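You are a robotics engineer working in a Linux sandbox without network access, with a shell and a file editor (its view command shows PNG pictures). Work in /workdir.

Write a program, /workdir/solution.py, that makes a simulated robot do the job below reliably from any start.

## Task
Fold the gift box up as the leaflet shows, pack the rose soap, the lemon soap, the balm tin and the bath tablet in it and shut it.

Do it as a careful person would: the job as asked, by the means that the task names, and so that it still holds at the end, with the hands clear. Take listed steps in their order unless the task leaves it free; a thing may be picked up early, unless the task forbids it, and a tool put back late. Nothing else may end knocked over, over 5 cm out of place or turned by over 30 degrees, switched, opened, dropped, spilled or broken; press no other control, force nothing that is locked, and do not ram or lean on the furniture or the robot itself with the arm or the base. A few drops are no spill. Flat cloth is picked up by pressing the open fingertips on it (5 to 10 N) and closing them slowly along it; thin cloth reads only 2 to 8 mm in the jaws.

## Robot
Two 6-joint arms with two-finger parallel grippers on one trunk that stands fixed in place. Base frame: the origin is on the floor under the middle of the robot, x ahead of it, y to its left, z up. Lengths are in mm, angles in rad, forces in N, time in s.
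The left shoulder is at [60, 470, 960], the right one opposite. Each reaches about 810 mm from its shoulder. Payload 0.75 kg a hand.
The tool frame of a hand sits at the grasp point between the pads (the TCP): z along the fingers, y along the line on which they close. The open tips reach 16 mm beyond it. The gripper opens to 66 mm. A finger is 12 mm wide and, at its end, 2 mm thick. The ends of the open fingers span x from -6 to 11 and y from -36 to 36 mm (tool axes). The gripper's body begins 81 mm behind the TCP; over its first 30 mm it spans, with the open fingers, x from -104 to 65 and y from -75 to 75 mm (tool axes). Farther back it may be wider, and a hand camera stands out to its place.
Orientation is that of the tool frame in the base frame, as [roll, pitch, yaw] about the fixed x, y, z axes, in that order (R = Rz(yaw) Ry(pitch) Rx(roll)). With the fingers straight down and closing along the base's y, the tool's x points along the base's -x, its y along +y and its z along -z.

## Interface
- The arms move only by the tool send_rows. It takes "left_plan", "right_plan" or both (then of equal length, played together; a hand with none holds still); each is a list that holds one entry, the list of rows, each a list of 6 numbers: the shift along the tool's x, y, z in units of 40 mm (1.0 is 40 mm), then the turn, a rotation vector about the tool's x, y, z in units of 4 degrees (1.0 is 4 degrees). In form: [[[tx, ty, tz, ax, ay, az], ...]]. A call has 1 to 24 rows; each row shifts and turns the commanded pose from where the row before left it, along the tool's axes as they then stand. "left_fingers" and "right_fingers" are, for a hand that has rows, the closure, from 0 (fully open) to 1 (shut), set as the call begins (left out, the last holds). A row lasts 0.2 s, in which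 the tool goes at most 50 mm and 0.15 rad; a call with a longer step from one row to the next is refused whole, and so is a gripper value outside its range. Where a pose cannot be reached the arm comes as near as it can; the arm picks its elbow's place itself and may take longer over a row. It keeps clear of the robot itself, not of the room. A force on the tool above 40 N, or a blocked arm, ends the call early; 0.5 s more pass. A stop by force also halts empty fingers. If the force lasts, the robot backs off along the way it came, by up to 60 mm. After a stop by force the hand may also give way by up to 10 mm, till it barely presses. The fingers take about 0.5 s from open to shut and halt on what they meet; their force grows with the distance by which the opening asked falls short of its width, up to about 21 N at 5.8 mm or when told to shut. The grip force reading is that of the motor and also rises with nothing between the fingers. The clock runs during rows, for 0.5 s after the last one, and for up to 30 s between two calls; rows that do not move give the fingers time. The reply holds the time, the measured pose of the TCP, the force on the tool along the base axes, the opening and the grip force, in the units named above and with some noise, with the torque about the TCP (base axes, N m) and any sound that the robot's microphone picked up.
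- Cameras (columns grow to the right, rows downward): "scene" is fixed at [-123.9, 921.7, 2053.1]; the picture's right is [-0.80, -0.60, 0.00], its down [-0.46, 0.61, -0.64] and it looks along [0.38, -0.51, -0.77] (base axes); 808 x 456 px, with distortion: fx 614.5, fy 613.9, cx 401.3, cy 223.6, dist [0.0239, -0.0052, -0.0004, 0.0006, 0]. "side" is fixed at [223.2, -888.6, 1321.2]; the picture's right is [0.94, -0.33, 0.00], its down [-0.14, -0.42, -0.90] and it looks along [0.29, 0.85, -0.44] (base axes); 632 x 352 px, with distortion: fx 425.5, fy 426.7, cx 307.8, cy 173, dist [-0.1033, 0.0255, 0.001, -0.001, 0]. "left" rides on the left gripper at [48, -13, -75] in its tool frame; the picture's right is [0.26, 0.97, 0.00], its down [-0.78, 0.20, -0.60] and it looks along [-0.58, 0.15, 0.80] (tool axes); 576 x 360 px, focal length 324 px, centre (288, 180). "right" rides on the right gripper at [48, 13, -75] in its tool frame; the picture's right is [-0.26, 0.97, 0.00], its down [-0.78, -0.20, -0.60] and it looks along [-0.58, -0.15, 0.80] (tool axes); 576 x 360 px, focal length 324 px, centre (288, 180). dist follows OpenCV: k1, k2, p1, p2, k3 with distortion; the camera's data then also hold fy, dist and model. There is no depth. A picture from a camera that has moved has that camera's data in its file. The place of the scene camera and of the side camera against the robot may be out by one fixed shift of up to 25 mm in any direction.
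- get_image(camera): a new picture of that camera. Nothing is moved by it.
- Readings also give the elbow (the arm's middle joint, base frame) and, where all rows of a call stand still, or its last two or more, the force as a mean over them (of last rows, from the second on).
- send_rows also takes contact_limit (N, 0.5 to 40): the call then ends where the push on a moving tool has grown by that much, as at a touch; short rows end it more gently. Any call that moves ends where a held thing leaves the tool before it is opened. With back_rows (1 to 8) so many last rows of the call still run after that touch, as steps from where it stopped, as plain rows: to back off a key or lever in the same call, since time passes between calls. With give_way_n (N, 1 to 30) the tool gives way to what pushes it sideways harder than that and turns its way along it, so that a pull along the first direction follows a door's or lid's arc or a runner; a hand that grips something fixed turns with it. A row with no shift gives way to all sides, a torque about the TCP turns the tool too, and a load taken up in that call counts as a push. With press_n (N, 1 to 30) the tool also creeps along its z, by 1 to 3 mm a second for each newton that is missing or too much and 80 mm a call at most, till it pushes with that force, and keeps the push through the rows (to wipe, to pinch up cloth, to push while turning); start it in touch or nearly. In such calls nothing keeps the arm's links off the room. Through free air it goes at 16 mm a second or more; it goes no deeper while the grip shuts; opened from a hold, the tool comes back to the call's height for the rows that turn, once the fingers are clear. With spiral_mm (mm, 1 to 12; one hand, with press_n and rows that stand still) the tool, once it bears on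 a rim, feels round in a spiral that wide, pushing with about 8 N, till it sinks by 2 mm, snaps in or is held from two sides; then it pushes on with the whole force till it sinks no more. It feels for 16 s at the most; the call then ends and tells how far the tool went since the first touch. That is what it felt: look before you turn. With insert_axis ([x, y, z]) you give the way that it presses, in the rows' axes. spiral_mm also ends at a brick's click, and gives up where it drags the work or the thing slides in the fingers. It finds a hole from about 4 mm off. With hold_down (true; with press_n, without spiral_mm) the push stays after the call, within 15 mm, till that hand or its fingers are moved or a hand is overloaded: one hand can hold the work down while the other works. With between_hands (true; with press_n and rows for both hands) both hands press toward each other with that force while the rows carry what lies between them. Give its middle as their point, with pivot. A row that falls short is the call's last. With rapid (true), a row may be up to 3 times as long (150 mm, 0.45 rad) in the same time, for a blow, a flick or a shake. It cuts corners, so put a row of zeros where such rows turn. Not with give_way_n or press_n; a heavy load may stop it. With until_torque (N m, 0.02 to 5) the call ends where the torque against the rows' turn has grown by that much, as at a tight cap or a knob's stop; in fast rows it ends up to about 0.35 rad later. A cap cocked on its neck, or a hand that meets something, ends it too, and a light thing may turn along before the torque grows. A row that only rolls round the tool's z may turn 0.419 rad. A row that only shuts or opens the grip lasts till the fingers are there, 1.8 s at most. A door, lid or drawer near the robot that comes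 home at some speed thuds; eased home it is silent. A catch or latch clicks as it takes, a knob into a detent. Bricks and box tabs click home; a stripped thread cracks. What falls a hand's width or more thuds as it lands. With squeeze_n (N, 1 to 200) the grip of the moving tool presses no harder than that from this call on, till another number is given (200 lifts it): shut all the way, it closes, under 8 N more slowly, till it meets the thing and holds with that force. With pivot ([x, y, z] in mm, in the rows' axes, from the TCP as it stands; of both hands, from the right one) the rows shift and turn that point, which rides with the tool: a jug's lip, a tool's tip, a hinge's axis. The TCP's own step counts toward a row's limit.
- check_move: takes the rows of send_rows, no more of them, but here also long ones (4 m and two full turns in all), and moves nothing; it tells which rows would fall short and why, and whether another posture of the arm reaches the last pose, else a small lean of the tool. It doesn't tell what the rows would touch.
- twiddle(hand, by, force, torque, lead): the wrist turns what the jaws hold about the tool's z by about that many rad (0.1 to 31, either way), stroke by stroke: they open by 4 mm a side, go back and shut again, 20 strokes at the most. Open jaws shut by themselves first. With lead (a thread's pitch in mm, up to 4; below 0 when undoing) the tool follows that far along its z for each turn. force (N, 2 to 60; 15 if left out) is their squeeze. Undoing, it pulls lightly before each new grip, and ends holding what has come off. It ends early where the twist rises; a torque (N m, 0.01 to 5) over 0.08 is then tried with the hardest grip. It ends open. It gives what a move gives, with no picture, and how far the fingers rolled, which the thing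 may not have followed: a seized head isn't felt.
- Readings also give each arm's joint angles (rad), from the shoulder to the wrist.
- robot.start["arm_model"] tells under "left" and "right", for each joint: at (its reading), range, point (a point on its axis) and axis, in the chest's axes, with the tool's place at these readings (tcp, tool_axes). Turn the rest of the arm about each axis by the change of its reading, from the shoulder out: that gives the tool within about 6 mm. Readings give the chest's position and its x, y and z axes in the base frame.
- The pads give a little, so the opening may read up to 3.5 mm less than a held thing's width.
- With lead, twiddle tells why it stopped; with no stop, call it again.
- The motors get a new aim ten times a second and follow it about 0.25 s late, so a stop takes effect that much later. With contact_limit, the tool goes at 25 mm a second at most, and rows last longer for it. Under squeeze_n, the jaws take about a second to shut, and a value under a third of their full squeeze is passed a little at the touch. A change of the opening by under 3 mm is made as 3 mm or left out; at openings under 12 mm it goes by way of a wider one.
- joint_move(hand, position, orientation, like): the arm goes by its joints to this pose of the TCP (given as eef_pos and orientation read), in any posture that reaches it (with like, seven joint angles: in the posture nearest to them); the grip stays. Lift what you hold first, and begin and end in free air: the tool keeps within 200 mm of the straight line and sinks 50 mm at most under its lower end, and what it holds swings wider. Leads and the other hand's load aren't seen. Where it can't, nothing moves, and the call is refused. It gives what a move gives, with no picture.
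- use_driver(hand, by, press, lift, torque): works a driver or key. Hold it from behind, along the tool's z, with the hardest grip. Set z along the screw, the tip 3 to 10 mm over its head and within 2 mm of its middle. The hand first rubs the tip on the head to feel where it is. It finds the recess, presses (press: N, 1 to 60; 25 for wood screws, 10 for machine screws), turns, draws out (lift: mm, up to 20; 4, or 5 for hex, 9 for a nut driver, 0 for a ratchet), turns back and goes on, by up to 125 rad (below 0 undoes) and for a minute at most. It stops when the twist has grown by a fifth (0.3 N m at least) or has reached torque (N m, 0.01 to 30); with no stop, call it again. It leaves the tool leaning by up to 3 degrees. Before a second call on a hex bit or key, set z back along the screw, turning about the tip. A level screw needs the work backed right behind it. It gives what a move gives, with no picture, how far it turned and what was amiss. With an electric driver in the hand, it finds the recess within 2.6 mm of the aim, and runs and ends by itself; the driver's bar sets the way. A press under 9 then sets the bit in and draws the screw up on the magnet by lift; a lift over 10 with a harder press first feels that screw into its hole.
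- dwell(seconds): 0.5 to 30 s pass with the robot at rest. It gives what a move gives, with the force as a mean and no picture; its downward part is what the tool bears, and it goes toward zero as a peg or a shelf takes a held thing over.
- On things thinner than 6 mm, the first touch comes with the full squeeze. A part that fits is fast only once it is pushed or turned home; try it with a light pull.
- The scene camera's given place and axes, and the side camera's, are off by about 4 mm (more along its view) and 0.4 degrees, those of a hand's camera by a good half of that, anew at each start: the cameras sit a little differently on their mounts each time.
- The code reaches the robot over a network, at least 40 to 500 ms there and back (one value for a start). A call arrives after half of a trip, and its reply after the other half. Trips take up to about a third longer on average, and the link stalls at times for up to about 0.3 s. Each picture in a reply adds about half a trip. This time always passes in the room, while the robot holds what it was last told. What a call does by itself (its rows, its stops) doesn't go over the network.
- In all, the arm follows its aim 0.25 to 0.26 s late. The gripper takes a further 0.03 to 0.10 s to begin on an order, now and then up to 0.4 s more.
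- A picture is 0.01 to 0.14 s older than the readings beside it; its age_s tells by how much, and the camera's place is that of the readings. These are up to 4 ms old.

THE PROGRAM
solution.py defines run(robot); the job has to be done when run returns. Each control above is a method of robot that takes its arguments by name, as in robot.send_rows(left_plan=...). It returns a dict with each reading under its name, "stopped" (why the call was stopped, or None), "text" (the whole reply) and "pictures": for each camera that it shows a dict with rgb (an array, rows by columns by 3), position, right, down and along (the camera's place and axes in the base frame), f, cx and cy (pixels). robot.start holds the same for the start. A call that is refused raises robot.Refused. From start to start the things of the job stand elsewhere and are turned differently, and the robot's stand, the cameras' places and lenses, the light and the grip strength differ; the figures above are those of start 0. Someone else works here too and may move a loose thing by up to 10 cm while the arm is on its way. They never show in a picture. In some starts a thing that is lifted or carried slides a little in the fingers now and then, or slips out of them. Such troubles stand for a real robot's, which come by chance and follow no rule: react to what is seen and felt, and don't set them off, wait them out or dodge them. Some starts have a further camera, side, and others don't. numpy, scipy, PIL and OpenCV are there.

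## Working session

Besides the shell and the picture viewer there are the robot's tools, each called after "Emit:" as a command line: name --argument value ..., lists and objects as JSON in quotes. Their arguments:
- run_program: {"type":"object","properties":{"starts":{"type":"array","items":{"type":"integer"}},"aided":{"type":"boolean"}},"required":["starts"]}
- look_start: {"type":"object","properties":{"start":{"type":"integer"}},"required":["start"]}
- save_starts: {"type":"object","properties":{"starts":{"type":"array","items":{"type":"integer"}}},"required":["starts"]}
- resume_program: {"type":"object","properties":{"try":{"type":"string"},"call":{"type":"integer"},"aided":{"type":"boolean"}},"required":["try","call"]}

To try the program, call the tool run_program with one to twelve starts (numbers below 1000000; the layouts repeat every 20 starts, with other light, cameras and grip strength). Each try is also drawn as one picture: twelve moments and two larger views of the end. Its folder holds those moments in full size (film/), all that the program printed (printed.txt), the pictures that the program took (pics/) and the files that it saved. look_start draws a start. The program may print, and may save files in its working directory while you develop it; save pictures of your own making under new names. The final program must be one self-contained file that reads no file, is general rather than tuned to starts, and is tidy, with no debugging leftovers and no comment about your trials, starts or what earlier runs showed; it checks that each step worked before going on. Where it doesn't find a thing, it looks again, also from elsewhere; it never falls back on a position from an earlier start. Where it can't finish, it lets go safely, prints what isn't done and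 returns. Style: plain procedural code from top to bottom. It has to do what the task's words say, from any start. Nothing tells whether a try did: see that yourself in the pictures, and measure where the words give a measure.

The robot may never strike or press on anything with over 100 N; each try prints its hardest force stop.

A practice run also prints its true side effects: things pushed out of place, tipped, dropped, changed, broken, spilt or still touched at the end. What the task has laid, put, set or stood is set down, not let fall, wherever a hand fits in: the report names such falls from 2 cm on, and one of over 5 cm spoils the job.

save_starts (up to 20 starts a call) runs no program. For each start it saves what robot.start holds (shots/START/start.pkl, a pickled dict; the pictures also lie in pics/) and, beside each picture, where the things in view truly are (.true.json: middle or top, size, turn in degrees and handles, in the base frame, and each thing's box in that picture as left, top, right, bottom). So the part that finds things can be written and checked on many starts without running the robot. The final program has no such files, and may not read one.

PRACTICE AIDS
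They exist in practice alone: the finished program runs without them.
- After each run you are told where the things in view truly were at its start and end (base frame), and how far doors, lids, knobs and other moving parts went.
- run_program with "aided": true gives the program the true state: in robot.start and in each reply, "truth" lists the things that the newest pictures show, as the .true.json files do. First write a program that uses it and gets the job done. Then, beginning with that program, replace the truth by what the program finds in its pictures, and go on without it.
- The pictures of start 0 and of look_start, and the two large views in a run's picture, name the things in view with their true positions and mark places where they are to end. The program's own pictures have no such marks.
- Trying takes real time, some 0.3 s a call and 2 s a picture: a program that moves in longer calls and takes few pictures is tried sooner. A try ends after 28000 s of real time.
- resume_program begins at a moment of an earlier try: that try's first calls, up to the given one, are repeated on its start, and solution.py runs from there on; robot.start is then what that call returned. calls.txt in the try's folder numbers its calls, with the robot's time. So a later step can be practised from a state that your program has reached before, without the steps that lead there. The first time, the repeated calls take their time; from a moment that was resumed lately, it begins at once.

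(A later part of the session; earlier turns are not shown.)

Emit:
run_program --starts '[100,101,102,103,104,105]'

```text
start 100: the program ran to its end; ended at 1107 s after 485 calls; force stops 1, the hardest at 40 N; side effects: none; picture: runs/113_start100/film.png
truly, at the start (base frame, mm): gift box middle [532.0, -156.0, 839.0], turned -173.0 degrees; rose soap middle [555.0, 175.0, 847.0], turned -71.0 degrees; gift box inside top [532.0, -158.0, 841.0], turned -173.0 degrees; lemon soap middle [451.0, 73.0, 847.0], turned -69.0 degrees; balm tin middle [529.0, 85.0, 847.0], turned -6.0 degrees; bath tablet middle [468.0, 184.0, 847.0], turned 10.0 degrees; gift box right side middle [435.0, -168.0, 839.0], turned to 0.0 degrees (shut 90.0, open 0.0); gift box right front ear middle [422.0, -64.0, 839.0], turned to -0.0 degrees (shut 90.0, open 0.0); gift box right back ear middle [448.0, -270.0, 839.0], turned to 0.0 degrees (shut 90.0, open 0.0); gift box front wall middle [519.0, -53.0, 839.0], turned to -0.0 degrees (shut 90.0, open 0.0); gift box wall top middle [516.0, -29.0, 839.0], turned to 0.0 degrees (shut 90.0, open 0.0); gift box inner wall middle [513.0, -4.0, 839.0], turned to 0.0 degrees (shut 90.0, open 0.0); gift box back wall middle [545.0, -258.0, 839.0], turned to -0.0 degrees (shut 90.0, open 0.0); gift box right lid wing middle [470.0, -370.0, 839.0], turned to 0.0 degrees (shut 90.0, open 0.0); gift box left side middle [630.0, -144.0, 839.0], turned to 0.0 degrees (shut 90.0, open 0.0); gift box left front ear middle [616.0, -39.0, 839.0], turned to -0.0 degrees (shut 90.0, open 0.0)
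truly, at the end (base frame, mm): gift box middle [448.0, 46.0, 839.0], turned -180.0 degrees; rose soap middle [476.0, 11.0, 850.0], turned -89.0 degrees; gift box inside top [448.0, 45.0, 841.0], turned -180.0 degrees; lemon soap middle [418.0, 10.0, 850.0], turned -89.0 degrees; balm tin middle [416.0, 72.0, 850.0], turned -26.0 degrees; bath tablet middle [476.0, 71.0, 850.0], turned 9.0 degrees; gift box right front ear middle [397.0, 124.0, 861.0], turned to 89.5 degrees (shut 90.0, open 0.0); gift box wall top middle [447.0, 125.0, 883.0], turned to 78.8 degrees (shut 90.0, open 0.0); gift box front wall middle [447.0, 128.0, 861.0], turned to 89.5 degrees (shut 90.0, open 0.0); gift box inner wall middle [447.0, 121.0, 863.0], turned to 100.9 degrees (shut 90.0, open 0.0); gift box lid flap middle [447.0, 118.0, 866.0], turned to 88.5 degrees (shut 90.0, open 0.0); gift box left front ear middle [497.0, 125.0, 861.0], turned to 89.5 degrees (shut 90.0, open 0.0); wax pot's bail middle [675.0, -480.0, 899.0], turned to -0.0 degrees (shut 0.0, open 180.0)
truly, parts that move: gift box right side turns from 90 (shut) to 0 (open) degrees: 0 at the start, 0 to 156.8 on the way, 88.9 at the end; gift box right front ear turns from 90 (shut) to 0 (open) degrees: -0 at the start, -63 to 164.6 on the way, 89.5 at the end; gift box right back ear turns from 90 (shut) to 0 (open) degrees: 0 at the start, -63 to 165.9 on the way, 89.5 at the end; gift box front wall turns from 90 (shut) to 0 (open) degrees: -0 at the start, -0 to 91.8 on the way, 89.5 at the end; gift box wall top turns from 90 (shut) to 0 (open) degrees: 0 at the start, -0.1 to 118.7 on the way, 78.8 at the end; gift box inner wall turns from 90 (shut) to 0 (open) degrees: 0 at the start, 0 to 120.2 on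 the way, 100.9 at the end; gift box back wall turns from 90 (shut) to 0 (open) degrees: -0 at the start, -1.3 to 90.6 on the way, 89.1 at the end; gift box right lid wing turns from 90 (shut) to 0 (open) degrees: 0 at the start, 0 to 170.1 on the way, 89.6 at the end
The box is folded, packed and shut.

start 101: the program ran to its end; ended at 1061 s after 410 calls; force stops 0; side effects: none; picture: runs/113_start101/film.png
truly, at the start (base frame, mm): gift box middle [529.0, -156.0, 839.0], turned -172.0 degrees; rose soap middle [530.0, 162.0, 847.0], turned -100.0 degrees; gift box inside top [529.0, -158.0, 841.0], turned -172.0 degrees; lemon soap middle [453.0, 98.0, 847.0], turned -86.0 degrees; balm tin middle [557.0, 71.0, 847.0], turned 4.0 degrees; bath tablet middle [455.0, 170.0, 847.0], turned 14.0 degrees; gift box right front ear middle [418.0, -64.0, 839.0], turned to -0.0 degrees (shut 90.0, open 0.0); gift box right side middle [432.0, -169.0, 839.0], turned to 0.0 degrees (shut 90.0, open 0.0); gift box front wall middle [516.0, -54.0, 839.0], turned to -0.0 degrees (shut 90.0, open 0.0); gift box wall top middle [512.0, -29.0, 839.0], turned to 0.0 degrees (shut 90.0, open 0.0); gift box inner wall middle [509.0, -5.0, 839.0], turned to 0.0 degrees (shut 90.0, open 0.0); gift box right back ear middle [446.0, -271.0, 839.0], turned to 0.0 degrees (shut 90.0, open 0.0); gift box back wall middle [543.0, -258.0, 839.0], turned to -0.0 degrees (shut 90.0, open 0.0); UV steriliser start button middle [644.0, 250.0, 868.0], slid to -0.0 (shut 0.0, open 2.0); gift box left front ear middle [612.0, -39.0, 839.0], turned to -0.0 degrees (shut 90.0, open 0.0); gift box left side middle [627.0, -143.0, 839.0], turned to 0.0 degrees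 (shut 90.0, open 0.0)
truly, at the end (base frame, mm): gift box middle [443.0, 44.0, 839.0], turned -179.0 degrees; rose soap middle [472.0, 11.0, 850.0], turned -89.0 degrees; gift box inside top [443.0, 42.0, 841.0], turned -179.0 degrees; lemon soap middle [413.0, 11.0, 850.0], turned -89.0 degrees; balm tin middle [411.0, 69.0, 850.0], turned -30.0 degrees; bath tablet middle [470.0, 69.0, 850.0], turned 13.0 degrees; gift box right front ear middle [392.0, 122.0, 861.0], turned to 89.5 degrees (shut 90.0, open 0.0); gift box wall top middle [442.0, 122.0, 883.0], turned to 89.1 degrees (shut 90.0, open 0.0); gift box front wall middle [442.0, 126.0, 861.0], turned to 89.4 degrees (shut 90.0, open 0.0); gift box inner wall middle [442.0, 119.0, 861.0], turned to 91.5 degrees (shut 90.0, open 0.0); gift box lid flap middle [442.0, 114.0, 865.0], turned to 84.8 degrees (shut 90.0, open 0.0); gift box left front ear middle [492.0, 123.0, 861.0], turned to 89.5 degrees (shut 90.0, open 0.0)
truly, parts that move: gift box right front ear turns from 90 (shut) to 0 (open) degrees: -0 at the start, -67.9 to 165.4 on the way, 89.5 at the end; gift box right side turns from 90 (shut) to 0 (open) degrees: 0 at the start, 0 to 157.6 on the way, 89.1 at the end; gift box front wall turns from 90 (shut) to 0 (open) degrees: -0 at the start, -0 to 92.2 on the way, 89.4 at the end; gift box wall top turns from 90 (shut) to 0 (open) degrees: 0 at the start, -0.1 to 118 on the way, 89.1 at the end; gift box inner wall turns from 90 (shut) to 0 (open) degrees: 0 at the start, 0 to 110.3 on the way, 91.5 at the end; gift box right back ear turns from 90 (shut) to 0 (open) degrees: 0 at the start, -64.3 to 165.2 on the way, 89.3 at the end; gift box back wall turns from 90 (shut) to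 0 (open) degrees: -0 at the start, -1.5 to 90.6 on the way, 86.9 at the end; UV steriliser start button slides from 0 (shut) to 2 (open) mm: -0 at the start, -0 to -0 on the way, -0 at the end
The box is folded, packed and shut.

start 102: the program ran to its end; ended at 942 s after 412 calls; force stops 0; side effects: none; picture: runs/113_start102/film.png
truly, at the start (base frame, mm): gift box middle [384.0, -101.0, 839.0], turned -171.0 degrees; rose soap middle [444.0, 224.0, 847.0], turned -110.0 degrees; gift box inside top [384.0, -103.0, 841.0], turned -171.0 degrees; lemon soap middle [360.0, 144.0, 847.0], turned -77.0 degrees; balm tin middle [444.0, 143.0, 847.0], turned 8.0 degrees; bath tablet middle [351.0, 236.0, 847.0], turned -13.0 degrees; gift box right side middle [287.0, -117.0, 839.0], turned to 0.0 degrees (shut 90.0, open 0.0); gift box front wall middle [368.0, 1.0, 839.0], turned to -0.0 degrees (shut 90.0, open 0.0); gift box right front ear middle [271.0, -12.0, 839.0], turned to -0.0 degrees (shut 90.0, open 0.0); gift box back wall middle [400.0, -204.0, 839.0], turned to -0.0 degrees (shut 90.0, open 0.0); gift box wall top middle [364.0, 25.0, 839.0], turned to 0.0 degrees (shut 90.0, open 0.0); gift box right back ear middle [303.0, -218.0, 839.0], turned to 0.0 degrees (shut 90.0, open 0.0); gift box left side middle [481.0, -86.0, 839.0], turned to 0.0 degrees (shut 90.0, open 0.0); gift box inner wall middle [361.0, 49.0, 839.0], turned to 0.0 degrees (shut 90.0, open 0.0); gift box left front ear middle [465.0, 18.0, 839.0], turned to -0.0 degrees (shut 90.0, open 0.0); gift box left back ear middle [496.0, -188.0, 839.0], turned to 0.0 degrees (shut 90.0, open 0.0)
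truly, at the end (base frame, mm): gift box middle [382.0, 50.0, 839.0], turned -179.0 degrees; rose soap middle [412.0, 18.0, 850.0], turned -89.0 degrees; gift box inside top [383.0, 48.0, 841.0], turned -179.0 degrees; lemon soap middle [351.0, 17.0, 850.0], turned -89.0 degrees; balm tin middle [351.0, 76.0, 850.0], turned 9.0 degrees; bath tablet middle [410.0, 79.0, 850.0], turned -10.0 degrees; wax pot's bail middle [575.0, -430.0, 899.0], turned to -0.0 degrees (shut 0.0, open 180.0); UV steriliser start button middle [543.0, 300.0, 868.0], slid to -0.0 (shut 0.0, open 2.0); UV steriliser lid middle [599.0, 370.0, 905.0], turned to -0.0 degrees (shut 0.0, open 105.0); gift box wall top middle [381.0, 128.0, 883.0], turned to 88.0 degrees (shut 90.0, open 0.0); gift box right front ear middle [331.0, 127.0, 861.0], turned to 89.5 degrees (shut 90.0, open 0.0); gift box front wall middle [381.0, 132.0, 861.0], turned to 89.4 degrees (shut 90.0, open 0.0); gift box inner wall middle [381.0, 125.0, 862.0], turned to 92.6 degrees (shut 90.0, open 0.0); gift box lid flap middle [381.0, 120.0, 865.0], turned to 84.9 degrees (shut 90.0, open 0.0); UV steriliser middle [600.0, 370.0, 868.0], turned -90.0 degrees; wax pot middle [610.0, -430.0, 871.0], turned -90.0 degrees
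truly, parts that move: gift box right side turns from 90 (shut) to 0 (open) degrees: 0 at the start, 0 to 157.9 on the way, 89.1 at the end; gift box front wall turns from 90 (shut) to 0 (open) degrees: -0 at the start, -0 to 91.6 on the way, 89.4 at the end; gift box right front ear turns from 90 (shut) to 0 (open) degrees: -0 at the start, -69 to 164.8 on the way, 89.5 at the end; gift box back wall turns from 90 (shut) to 0 (open) degrees: -0 at the start, -1.4 to 90.6 on the way, 86.9 at the end; gift box wall top turns from 90 (shut) to 0 (open) degrees: 0 at the start, 0 to 118.7 on the way, 88 at the end; gift box right back ear turns from 90 (shut) to 0 (open) degrees: 0 at the start, -65.3 to 168.5 on the way, 89.3 at the end; gift box left side turns from 90 (shut) to 0 (open) degrees: 0 at the start, 0 to 159.2 on the way, 88.9 at the end; gift box inner wall turns from 90 (shut) to 0 (open) degrees: 0 at the start, 0 to 110.4 on the way, 92.6 at the end
The box is folded, packed and shut.

start 103: the program ran to its end; ended at 989 s after 416 calls; force stops 0; side effects: none; picture: runs/113_start103/film.png
truly, at the start (base frame, mm): gift box middle [382.0, -101.0, 839.0], turned -176.0 degrees; rose soap middle [408.0, 237.0, 847.0], turned -88.0 degrees; gift box inside top [382.0, -102.0, 841.0], turned -176.0 degrees; lemon soap middle [317.0, 146.0, 847.0], turned -88.0 degrees; balm tin middle [408.0, 141.0, 847.0], turned 4.0 degrees; bath tablet middle [307.0, 236.0, 847.0], turned -11.0 degrees; gift box right front ear middle [277.0, -2.0, 839.0], turned to -0.0 degrees (shut 90.0, open 0.0); gift box right side middle [284.0, -107.0, 839.0], turned to 0.0 degrees (shut 90.0, open 0.0); gift box front wall middle [375.0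, 2.0, 839.0], turned to -0.0 degrees (shut 90.0, open 0.0); gift box wall top middle [374.0, 27.0, 839.0], turned to 0.0 degrees (shut 90.0, open 0.0); gift box inner wall middle [372.0, 52.0, 839.0], turned to 0.0 degrees (shut 90.0, open 0.0); gift box right back ear middle [292.0, -210.0, 839.0], turned to 0.0 degrees (shut 90.0, open 0.0); gift box left front ear middle [473.0, 11.0, 839.0], turned to -0.0 degrees (shut 90.0, open 0.0); gift box back wall middle [389.0, -204.0, 839.0], turned to -0.0 degrees (shut 90.0, open 0.0); gift box left side middle [480.0, -94.0, 839.0], turned to 0.0 degrees (shut 90.0, open 0.0); UV steriliser start button middle [493.0, 300.0, 868.0], slid to -0.0 (shut 0.0, open 2.0)
truly, at the end (base frame, mm): gift box middle [343.0, 39.0, 839.0], turned 180.0 degrees; rose soap middle [373.0, 6.0, 850.0], turned -91.0 degrees; gift box inside top [343.0, 37.0, 841.0], turned 180.0 degrees; lemon soap middle [314.0, 7.0, 850.0], turned -89.0 degrees; balm tin middle [313.0, 65.0, 850.0], turned 5.0 degrees; bath tablet middle [375.0, 67.0, 850.0], turned -10.0 degrees; wax pot's bail middle [525.0, -430.0, 899.0], turned to -0.0 degrees (shut 0.0, open 180.0); UV steriliser lid middle [549.0, 370.0, 905.0], turned to -0.0 degrees (shut 0.0, open 105.0); UV steriliser middle [550.0, 370.0, 868.0], turned -90.0 degrees; wax pot middle [560.0, -430.0, 871.0], turned -90.0 degrees; gift box wall top middle [344.0, 118.0, 883.0], turned to 87.4 degrees (shut 90.0, open 0.0); gift box right front ear middle [294.0, 118.0, 861.0], turned to 89.5 degrees (shut 90.0, open 0.0); gift box front wall middle [344.0, 121.0, 861.0], turned to 89.4 degrees (shut 90.0, open 0.0); gift box inner wall middle [344.0, 114.0, 862.0], turned to 93.2 degrees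 (shut 90.0, open 0.0); gift box lid flap middle [344.0, 111.0, 865.0], turned to 87.5 degrees (shut 90.0, open 0.0); electric nail buffer power button middle [555.0, -590.0, 860.0], slid to -0.0 (shut 0.0, open 2.0)
truly, parts that move: gift box right front ear turns from 90 (shut) to 0 (open) degrees: -0 at the start, -63.2 to 166.6 on the way, 89.5 at the end; gift box right side turns from 90 (shut) to 0 (open) degrees: 0 at the start, 0 to 156.7 on the way, 89 at the end; gift box front wall turns from 90 (shut) to 0 (open) degrees: -0 at the start, -0 to 91.6 on the way, 89.4 at the end; gift box wall top turns from 90 (shut) to 0 (open) degrees: 0 at the start, 0 to 117.5 on the way, 87.4 at the end; gift box inner wall turns from 90 (shut) to 0 (open) degrees: 0 at the start, 0 to 106.7 on the way, 93.2 at the end; gift box right back ear turns from 90 (shut) to 0 (open) degrees: 0 at the start, -63.2 to 166.6 on the way, 89.5 at the end; gift box left front ear turns from 90 (shut) to 0 (open) degrees: -0 at the start, -73.4 to 167.5 on the way, 89.5 at the end; gift box back wall turns from 90 (shut) to 0 (open) degrees: -0 at the start, -1.5 to 90.6 on the way, 89.1 at the end
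The box is folded, packed and shut.

start 104: the program ran to its end; ended at 1008 s after 424 calls; force stops 0; side effects: none; picture: runs/113_start104/film.png
truly, at the start (base frame, mm): gift box middle [335.0, -254.0, 839.0], turned -169.0 degrees; rose soap middle [393.0, 54.0, 847.0], turned -87.0 degrees; gift box inside top [335.0, -255.0, 841.0], turned -169.0 degrees; lemon soap middle [304.0, -17.0, 847.0], turned -83.0 degrees; balm tin middle [404.0, -11.0, 847.0], turned 5.0 degrees; bath tablet middle [320.0, 83.0, 847.0], turned -5.0 degrees; UV steriliser start button middle [493.0, 150.0, 868.0], slid to -0.0 (shut 0.0, open 2.0); UV steriliser lid middle [549.0, 220.0, 905.0], turned to -0.0 degrees (shut 0.0, open 105.0); gift box right side middle [238.0, -272.0, 839.0], turned to 0.0 degrees (shut 90.0, open 0.0); gift box back wall middle [354.0, -355.0, 839.0], turned to -0.0 degrees (shut 90.0, open 0.0); gift box left side middle [431.0, -236.0, 839.0], turned to 0.0 degrees (shut 90.0, open 0.0); gift box front wall middle [316.0, -152.0, 839.0], turned to -0.0 degrees (shut 90.0, open 0.0); gift box inner wall middle [307.0, -104.0, 839.0], turned to 0.0 degrees (shut 90.0, open 0.0); UV steriliser middle [550.0, 220.0, 868.0], turned -90.0 degrees; gift box wall top middle [311.0, -128.0, 839.0], turned to 0.0 degrees (shut 90.0, open 0.0); gift box right back ear middle [258.0, -373.0, 839.0], turned to 0.0 degrees (shut 90.0, open 0.0)
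truly, at the end (base frame, mm): gift box middle [338.0, 42.0, 839.0], turned -179.0 degrees; rose soap middle [368.0, 11.0, 850.0], turned -89.0 degrees; gift box inside top [338.0, 41.0, 841.0], turned -179.0 degrees; lemon soap middle [309.0, 9.0, 850.0], turned -89.0 degrees; balm tin middle [306.0, 70.0, 850.0], turned 7.0 degrees; bath tablet middle [367.0, 70.0, 850.0], turned -7.0 degrees; wax pot's bail middle [525.0, -580.0, 899.0], turned to -0.0 degrees (shut 0.0, open 180.0); gift box wall top middle [337.0, 121.0, 883.0], turned to 83.2 degrees (shut 90.0, open 0.0); gift box right front ear middle [287.0, 120.0, 861.0], turned to 89.5 degrees (shut 90.0, open 0.0); gift box front wall middle [337.0, 124.0, 861.0], turned to 89.3 degrees (shut 90.0, open 0.0); spectacles middle [580.0, -450.0, 848.0], turned -90.0 degrees; UV steriliser lid middle [549.0, 220.0, 905.0], turned to -0.0 degrees (shut 0.0, open 105.0); gift box inner wall middle [337.0, 117.0, 862.0], turned to 95.8 degrees (shut 90.0, open 0.0); steamer nozzle middle [646.0, -350.0, 1003.0], turned to -0.0 degrees (shut 0.0, open 30.0); gift box lid flap middle [337.0, 113.0, 866.0], turned to 86.5 degrees (shut 90.0, open 0.0); wax pot middle [560.0, -580.0, 871.0], turned -90.0 degrees
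truly, parts that move: UV steriliser start button slides from 0 (shut) to 2 (open) mm: -0 at the start, -0 to -0 on the way, -0 at the end; UV steriliser lid turns from 0 (shut) to 105 (open) degrees: -0 at the start, -0 to -0 on the way, -0 at the end; gift box right side turns from 90 (shut) to 0 (open) degrees: 0 at the start, 0 to 157.9 on the way, 89.1 at the end; gift box back wall turns from 90 (shut) to 0 (open) degrees: -0 at the start, -1.4 to 90.6 on the way, 86.8 at the end; gift box left side turns from 90 (shut) to 0 (open) degrees: 0 at the start, 0 to 159.4 on the way, 89.6 at the end; gift box front wall turns from 90 (shut) to 0 (open) degrees: -0 at the start, -0 to 91.5 on the way, 89.3 at the end; gift box inner wall turns from 90 (shut) to 0 (open) degrees: 0 at the start, 0 to 108.7 on the way, 95.8 at the end; gift box wall top turns from 90 (shut) to 0 (open) degrees: 0 at the start, 0 to 117.6 on the way, 83.2 at the end
The box is folded, packed and shut.

start 105: the program ran to its end; ended at 1028 s after 424 calls; force stops 0; side effects: none; picture: runs/113_start105/film.png
truly, at the start (base frame, mm): gift box middle [410.0, -100.0, 839.0], turned 180.0 degrees; rose soap middle [441.0, 216.0, 847.0], turned -105.0 degrees; gift box inside top [410.0, -102.0, 841.0], turned 180.0 degrees; lemon soap middle [341.0, 139.0, 847.0], turned -80.0 degrees; balm tin middle [426.0, 142.0, 847.0], turned -7.0 degrees; bath tablet middle [355.0, 224.0, 847.0], turned -4.0 degrees; gift box right side middle [312.0, -100.0, 839.0], turned to 0.0 degrees (shut 90.0, open 0.0); gift box right front ear middle [312.0, 5.0, 839.0], turned to -0.0 degrees (shut 90.0, open 0.0); gift box right back ear middle [312.0, -203.0, 839.0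], turned to 0.0 degrees (shut 90.0, open 0.0); gift box front wall middle [410.0, 3.0, 839.0], turned to -0.0 degrees (shut 90.0, open 0.0); gift box wall top middle [410.0, 28.0, 839.0], turned to 0.0 degrees (shut 90.0, open 0.0); gift box back wall middle [410.0, -204.0, 839.0], turned to -0.0 degrees (shut 90.0, open 0.0); gift box inner wall middle [410.0, 52.0, 839.0], turned to 0.0 degrees (shut 90.0, open 0.0); gift box left side middle [508.0, -100.0, 839.0], turned to 0.0 degrees (shut 90.0, open 0.0); UV steriliser start button middle [543.0, 300.0, 868.0], slid to -0.0 (shut 0.0, open 2.0); gift box right lid wing middle [322.0, -304.0, 839.0], turned to 0.0 degrees (shut 90.0, open 0.0)
truly, at the end (base frame, mm): gift box middle [389.0, 44.0, 839.0], turned -179.0 degrees; rose soap middle [418.0, 15.0, 850.0], turned -89.0 degrees; gift box inside top [389.0, 42.0, 841.0], turned -179.0 degrees; lemon soap middle [358.0, 11.0, 850.0], turned -89.0 degrees; balm tin middle [357.0, 73.0, 850.0], turned -6.0 degrees; bath tablet middle [417.0, 72.0, 850.0], turned -4.0 degrees; wax pot's bail middle [575.0, -430.0, 899.0], turned to -0.0 degrees (shut 0.0, open 180.0); UV steriliser lid middle [599.0, 370.0, 905.0], turned to -0.0 degrees (shut 0.0, open 105.0); gift box wall top middle [388.0, 122.0, 883.0], turned to 88.7 degrees (shut 90.0, open 0.0); gift box right front ear middle [338.0, 122.0, 861.0], turned to 89.5 degrees (shut 90.0, open 0.0); gift box front wall middle [388.0, 126.0, 861.0], turned to 89.4 degrees (shut 90.0, open 0.0); gift box inner wall middle [388.0, 119.0, 861.0], turned to 91.8 degrees (shut 90.0, open 0.0); gift box lid flap middle [388.0, 115.0, 865.0], turned to 85.7 degrees (shut 90.0, open 0.0); UV steriliser middle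 [600.0, 370.0, 868.0], turned -90.0 degrees; wax pot middle [610.0, -430.0, 871.0], turned -90.0 degrees; gift box left front ear middle [438.0, 123.0, 861.0], turned to 89.5 degrees (shut 90.0, open 0.0)
truly, parts that move: gift box right side turns from 90 (shut) to 0 (open) degrees: 0 at the start, 0 to 158 on the way, 89.1 at the end; gift box right front ear turns from 90 (shut) to 0 (open) degrees: -0 at the start, -69.3 to 165.3 on the way, 89.5 at the end; gift box right back ear turns from 90 (shut) to 0 (open) degrees: 0 at the start, -63.7 to 165.7 on the way, 89.3 at the end; gift box front wall turns from 90 (shut) to 0 (open) degrees: -0 at the start, -0 to 92 on the way, 89.4 at the end; gift box wall top turns from 90 (shut) to 0 (open) degrees: 0 at the start, 0 to 118.9 on the way, 88.7 at the end; gift box back wall turns from 90 (shut) to 0 (open) degrees: -0 at the start, -1.5 to 90.6 on the way, 87.8 at the end; gift box inner wall turns from 90 (shut) to 0 (open) degrees: 0 at the start, 0 to 110.9 on the way, 91.8 at the end; gift box left side turns from 90 (shut) to 0 (open) degrees: 0 at the start, 0 to 159.1 on the way, 88.8 at the end
The box is folded, packed and shut.
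```

```bash
cd /workdir && ls runs/113_start100 runs/113_start100/film | head -40; for d in runs/113_*; do echo $d $(grep -c -i click $d/calls.txt) $(ls $d/pics | wc -l); done; head -c 600 runs/113_start100/calls.txt; grep -n -i -E "click|stop|thud" runs/113_start100/calls.txt | cut -c1-200 | head -20; cat dev/m.py
```

```text
runs/113_start100:
calls.txt
film
film.png
pics
printed.txt
solution.py

runs/113_start100/film:
00_0s.png
01_32s.png
02_79s.png
03_118s.png
04_173s.png
05_276s.png
06_388s.png
07_587s.png
08_686s.png
09_802s.png
10_957s.png
11_1107s.png
runs/113_start100 0 142
runs/113_start101 0 134
runs/113_start102 0 130
runs/113_start103 0 130
runs/113_start104 0 130
runs/113_start105 0 138
1 0.9 s joint_move
2 1.8 s joint_move
3 2.0 s get_image
4 4.6 s send_rows
5 7.1 s send_rows
6 7.2 s get_image
7 13.1 s send_rows
8 14.0 s send_rows
9 14.2 s get_image
10 19.9 s send_rows
11 22.6 s send_rows
12 22.8 s get_image
13 24.9 s send_rows
14 25.1 s get_image
15 29.4 s send_rows
16 31.5 s send_rows
17 31.7 s get_image
18 37.4 s send_rows
19 38.6 s send_rows
20 38.7 s get_image
21 44.5 s send_rows
22 47.4 s send_rows
23 47.6 s get_image
24 51.4 s send_rows
25 51.5 s get_image
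26 55.9 s send_rows
27 56.1 s get_image
28 58.4 s send_rows
29 58.5 s get_image
30 62.8 s send_rows
31 62.9 s getimport sys,glob,cv2,numpy as np
# m.py rundir cols scale [first last | list]
d=sorted(glob.glob('/workdir/runs/'+sys.argv[1]+'*'))[-1];cols=int(sys.argv[2]);sc=float(sys.argv[3]);f=sorted(glob.glob(d+'/ov_*.jpg'))
if len(sys.argv)>4:
    a=sys.argv[4]
    if ':' in a: lo,hi=[int(v) if v else None for v in a.split(':')];f=[x for x in f if (lo or 0)<=int(x[-7:-4])<=(hi or 999)]
    else: f=[d+'/ov_%03d.jpg'%int(v) for v in sys.argv[4:]]
ims=[]
for x in f:
    im=cv2.resize(cv2.imread(x),(int(576*sc),int(360*sc)),interpolation=cv2.INTER_AREA);cv2.putText(im,x[-7:-4],(2,14),0,.5,(255,0,255),2);ims.append(im)
ims+=[ims[0]*0]*(-len(ims)%cols);cv2.imwrite('/workdir/v/a.png',np.vstack([np.hstack(ims[i:i+cols]) for i in range(0,len(ims),cols)]))
```

```bash
cd /workdir && cat > dev/ends.py <<'E'
import sys,glob,cv2,numpy as np,os
# ends.py PREFIX : the program's last picture of each try
ds=sorted(sum((glob.glob('/workdir/runs/'+p+'*') for p in sys.argv[1:]),[]));ims=[]
for d in ds:
    f=sorted(glob.glob(d+'/pics/*.png')+glob.glob(d+'/pics/*.jpg'))[-1]
    im=cv2.resize(cv2.imread(f),(432,270),interpolation=cv2.INTER_AREA);cv2.putText(im,os.path.basename(d)[4:],(2,16),0,.55,(255,0,255),2);ims.append(im)
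ims+=[ims[0]*0]*(-len(ims)%3);cv2.imwrite('/workdir/v/a.png',np.vstack([np.hstack(ims[i:i+3]) for i in range(0,len(ims),3)]))
E
python3 dev/ends.py 113; ls runs/113_start100/pics | tail -4; grep -n "joint_move" runs/113_start100/calls.txt; ls runs/113_start100/pics | grep png | tr '\n' ' '; cat dev/dbg.py | head -120
```

```text
533_left.json
533_left.png
538_left.json
538_left.png
1:1 0.9 s joint_move
2:2 1.8 s joint_move
262:262 569.8 s joint_move
263:263 570.7 s joint_move
280:280 607.5 s joint_move
281:281 608.4 s joint_move
287:287 616.3 s joint_move
288:288 617.2 s joint_move
398:398 894.6 s joint_move
399:399 895.6 s joint_move
000_left.png 000_right.png 000_scene.png 000_side.png 003_scene.png 007_left.png 011_left.png 015_left.png 017_left.png 022_right.png 026_right.png 030_right.png 033_right.png 035_scene.png 037_left.png 040_left.png 049_left.png 059_left.png 068_left.png 090_right.png 096_right.png 104_right.png 115_right.png 118_right.png 137_right.png 144_right.png 151_right.png 164_right.png 166_right.png 180_right.png 191_right.png 195_left.png 208_left.png 210_left.png 224_left.png 228_right.png 246_left.png 257_left.png 291_left.png 316_scene.png 320_left.png 347_left.png 354_right.png 364_right.png 374_right.png 376_right.png 386_right.png 397_right.png 399_right.png 408_right.png 419_right.png 421_right.png 432_right.png 442_left.png 444_left.png 446_left.png 456_left.png 458_scene.png 460_left.png 462_left.png 464_left.png 471_left.png 474_left.png 483_left.png 485_left.png 492_left.png 494_left.png 502_left.png 505_right.png 533_left.png 538_left.png # ======== development only
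import pickle,zlib,base64,builtins,traceback
np.set_printoptions(precision=1,suppress=True,linewidth=200)
_f=open('out.txt','w');D=SimpleNamespace(n=0,ang={},say=1,box=None,things={},loads=[],shots=[],res=None,pend='')
def say(*a): builtins.print(*a,file=_f,flush=True)
def print(*a): builtins.print(*a);say('PRINT',*a)
SIM={'front wall':'front','wall top':'top','inner wall':'inner','back wall':'back','lid':'lid','lid flap':'flap','left side':'far','right side':'near','left front ear':'far front ear','right front ear':'near front ear','left back ear':'far back ear','right back ear':'near back ear','left lid wing':'far wing','right lid wing':'near wing'}
def short(n): return n if ' ' not in n else ''.join(w[0] for w in n.split())
def note(r):
    D.fresh={}
    for x in r.get('truth') or []:
        D.things[x['name']]=x
        if x['name']=='gift box':
            b=(*x['centre'][:2],x['yaw']%360-180,x['tilt'])
            if D.box is None or np.abs(np.array(b)-D.box).max()>1.5: D.box=b;D.pend+=' box(%.0f,%.0f y%.0f t%.0f)'%b
        elif x['name'][9:] in SIM and 'now' in x:
            n=SIM[x['name'][9:]];D.fresh[n]=x['now']
            if abs(x['now']-D.ang.get(n,0))>1.5: D.ang[n]=x['now'];D.pend+=f" {short(n)}={x['now']:.0f}"
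def pend(): s=D.pend;D.pend='';return s
class Spy:
    def __init__(s,robot): s.r=robot;s.start=robot.start;s.Refused=robot.Refused
    def __getattr__(s,k):
        def call(**a):
            D.n+=1;r=getattr(s.r,k)(**a);note(r)
            if k=='get_image': D.pic=r['pictures'][a['camera']]
            else:
                ex=[l for l in r['text'].split('\n') if l.strip() and ('reach' in l or not l.startswith(('left','right','time','chest','truth')))]
                ex=[l for l in ex if not l.startswith('stops so far')]
                if ex: D.pend+=' !!'+' '.join(ex)[:160]
            return r
        return call
_move,_look,_grip,_fit,_take=move,look,grip,fit,take_picture
def move(hand,stops,finger=0,width=None,step=25,*a,**k):
    try: _move(hand,stops,finger,width,step,*a,**k)
    finally:
        for h in HANDS:
            arm=world.arms[h];r=world.reply;q=inverse(arm,*read_pose(r,h))[0];p,_,pts,ax=forward(arm,q)
            D.loads.append((h,q,inverse(arm,*arm.sent)[0],-(np.sum(np.cross(p-pts,r[h+'_wrist_force'])*ax,1)/1000+ax@r[h+'_torque']),arm.force,arm.drift,r[h+'_wrist_force']))
        w=in_box(stops[-1][0]);e=felt_tip(hand,finger)-w
        if D.say and (step<20 or D.pend or np.abs(e).max()>6): say(f"{D.n} {hand[0]}{w.round().astype(int).tolist()} e{e.round().astype(int).tolist()} o{world.reply[hand+'_opening']:.0f}".replace(', ',' ')+pend())
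def grip(hand,width,*a,**k):
    r=_grip(hand,width,*a,**k)
    if D.say: say(f'{D.n} grip {hand[0]} {width:.0f}->{r:.1f}'+pend())
    return r
def fit(*a,**k):
    r=_fit(*a,**k);D.res.append(r) if D.res is not None else 0;return r
def take_picture(name):
    D.shot=_take(name);D.shots.append((D.n,name,D.pic,world.state.copy(),world.cov.copy(),dict(D.ang),dict(D.fresh),world.arms[name].force if name in HANDS else NONE));return D.shot
def overlay(shot,state):
    im=np.ascontiguousarray(shot.rgb[...,::-1].clip(0,255).astype(np.uint8));pa,fl,px,nr,cut=visible_rim(shot,state)
    if len(px):
        o,f=match_rim(shot,px,nr,cut,3)
        for u,g in zip(px,f&(np.abs(o)<1.5)): cv2.circle(im,tuple(int(v) for v in np.round(u)),1,(0,255,255) if g else (0,0,255),-1)
    return im
def look(name,*a,**k):
    D.res=[];b=world.state[PART['box']].copy();s=_look(name,*a,**k);r=max(D.res,key=lambda r:r.score)
    d=' '.join(f'{short(n)}={angle(n):.0f}/{v:.0f}' for n,v in D.fresh.items() if abs(angle(n)-v)>3.5)
    say(f"{D.n} LOOK {name} {'' if s else 'FAILED '}n{len(D.res)} hits{r.hits} {r.share:.2f} m{r.misfit:.2f} s{sorted(round(x.score) for x in D.res)[::-1][:3]} {world.state[PART['box']]} {d}"+pend())
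    cv2.imwrite(f'ov_{D.n:03d}.jpg',overlay(D.shot,world.state));D.res=None;return s
def peek(c='side'):
    c=c if c in world.robot.start['pictures'] or CK else 'scene'
    r=world.robot.get_image(camera=c);cv2.imwrite(f'ov_{D.n:03d}.jpg',np.asarray(r['pictures'][c]['rgb'])[...,::-1]);say(D.n,'peek'+pend())
def angles(): say('   ',' '.join(f'{short(k)}={v:.0f}({angle(k):.0f})' for k,v in D.ang.items()))
def checkpoint(name):
    say('== checkpoint',name,'call',D.n);pickle.dump(({k:v for k,v in vars(world).items() if k not in('robot','reply')},D.n,D.ang,D.box),open(f'ck_{name}.pkl','wb'))
_s=open('sum.txt','w');D.c=[];D.tries=3
def brief(*a): builtins.print(*a,file=_s,flush=True);say('##',*a)
def counted(name,tag):
    f=globals()[name]
    def g(*a,**k): D.c.append(tag);say('--',name,*[x for x in a if isinstance(x,(str,int))]);return f(*a,**k)
    globals()[name]=g
for _n,_t in dict(lift_lid='L',tilt_tray='t',bend_side='S',bend_ear='E',raise_front='R',roll_front='O',raise_back='B',twist_wing='T',crush_wing='C',twist_flap='F',pick='p',find_things='f',tuck_lid='U',press_lid='P').items(): counted(_n,_t)
_Failed=Failed
class Failed(_Failed):
    def __init__(s,m): super().__init__(m);D.c.append(f"<{D.n}:{m.replace('a hand was stopped (stopped in ','')[:55]}>");say('FAILED',m)
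_do=do;_run=run;_begin=begin
def do(place,step,arguments):
    D.c=[];n=D.n;r=_do(place,step,arguments,D.tries);k=[i for i,s in enumerate(STEPS) if s[2] is step and s[3]==arguments][0]
    brief(f"{k}@{D.n}:{''.join(D.c)}");checkpoint(str(k+1));return r
def rest_from(k,to=99):
    for name,*step in STEPS[k:to]:
        if do(*step): return
def final():
    a=D.ang;bad={short(k):round(v) for k,v in a.items() if abs(v-dict(top=83,inner=96).get(k,90))>3}
    brief('END t%d'%world.reply['time_s'],'back %.0f lid %.0f flap %.0f'%tuple(a.get(k,0) for k in('back','lid','flap')),bad)
def test(robot):
    _run(robot);final()
def run(robot):
    robot=Spy(robot);note(robot.start)
    try:
        if CK:
            w,D.n,D.ang,D.box=pickle.loads(zlib.decompress(base64.b64decode(CK)));vars(world).update(w);world.robot=robot;world.reply=robot.start
        test(robot)
    except Exception: brief(traceback.format_exc()[-900:]);peek('scene')
    pickle.dump(D.loads,open('loads.pkl','wb'))
    pickle.dump((vars(world).get('arms'),D.shots),open('shots.pkl','wb'))
def things():
    for n in THINGS: say('  ',n,world.things[n][0],world.things[n][1] and round(world.things[n][1]),D.things.get(n,{}).get('centre'),D.things.get(n,{}).get('yaw'))
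```

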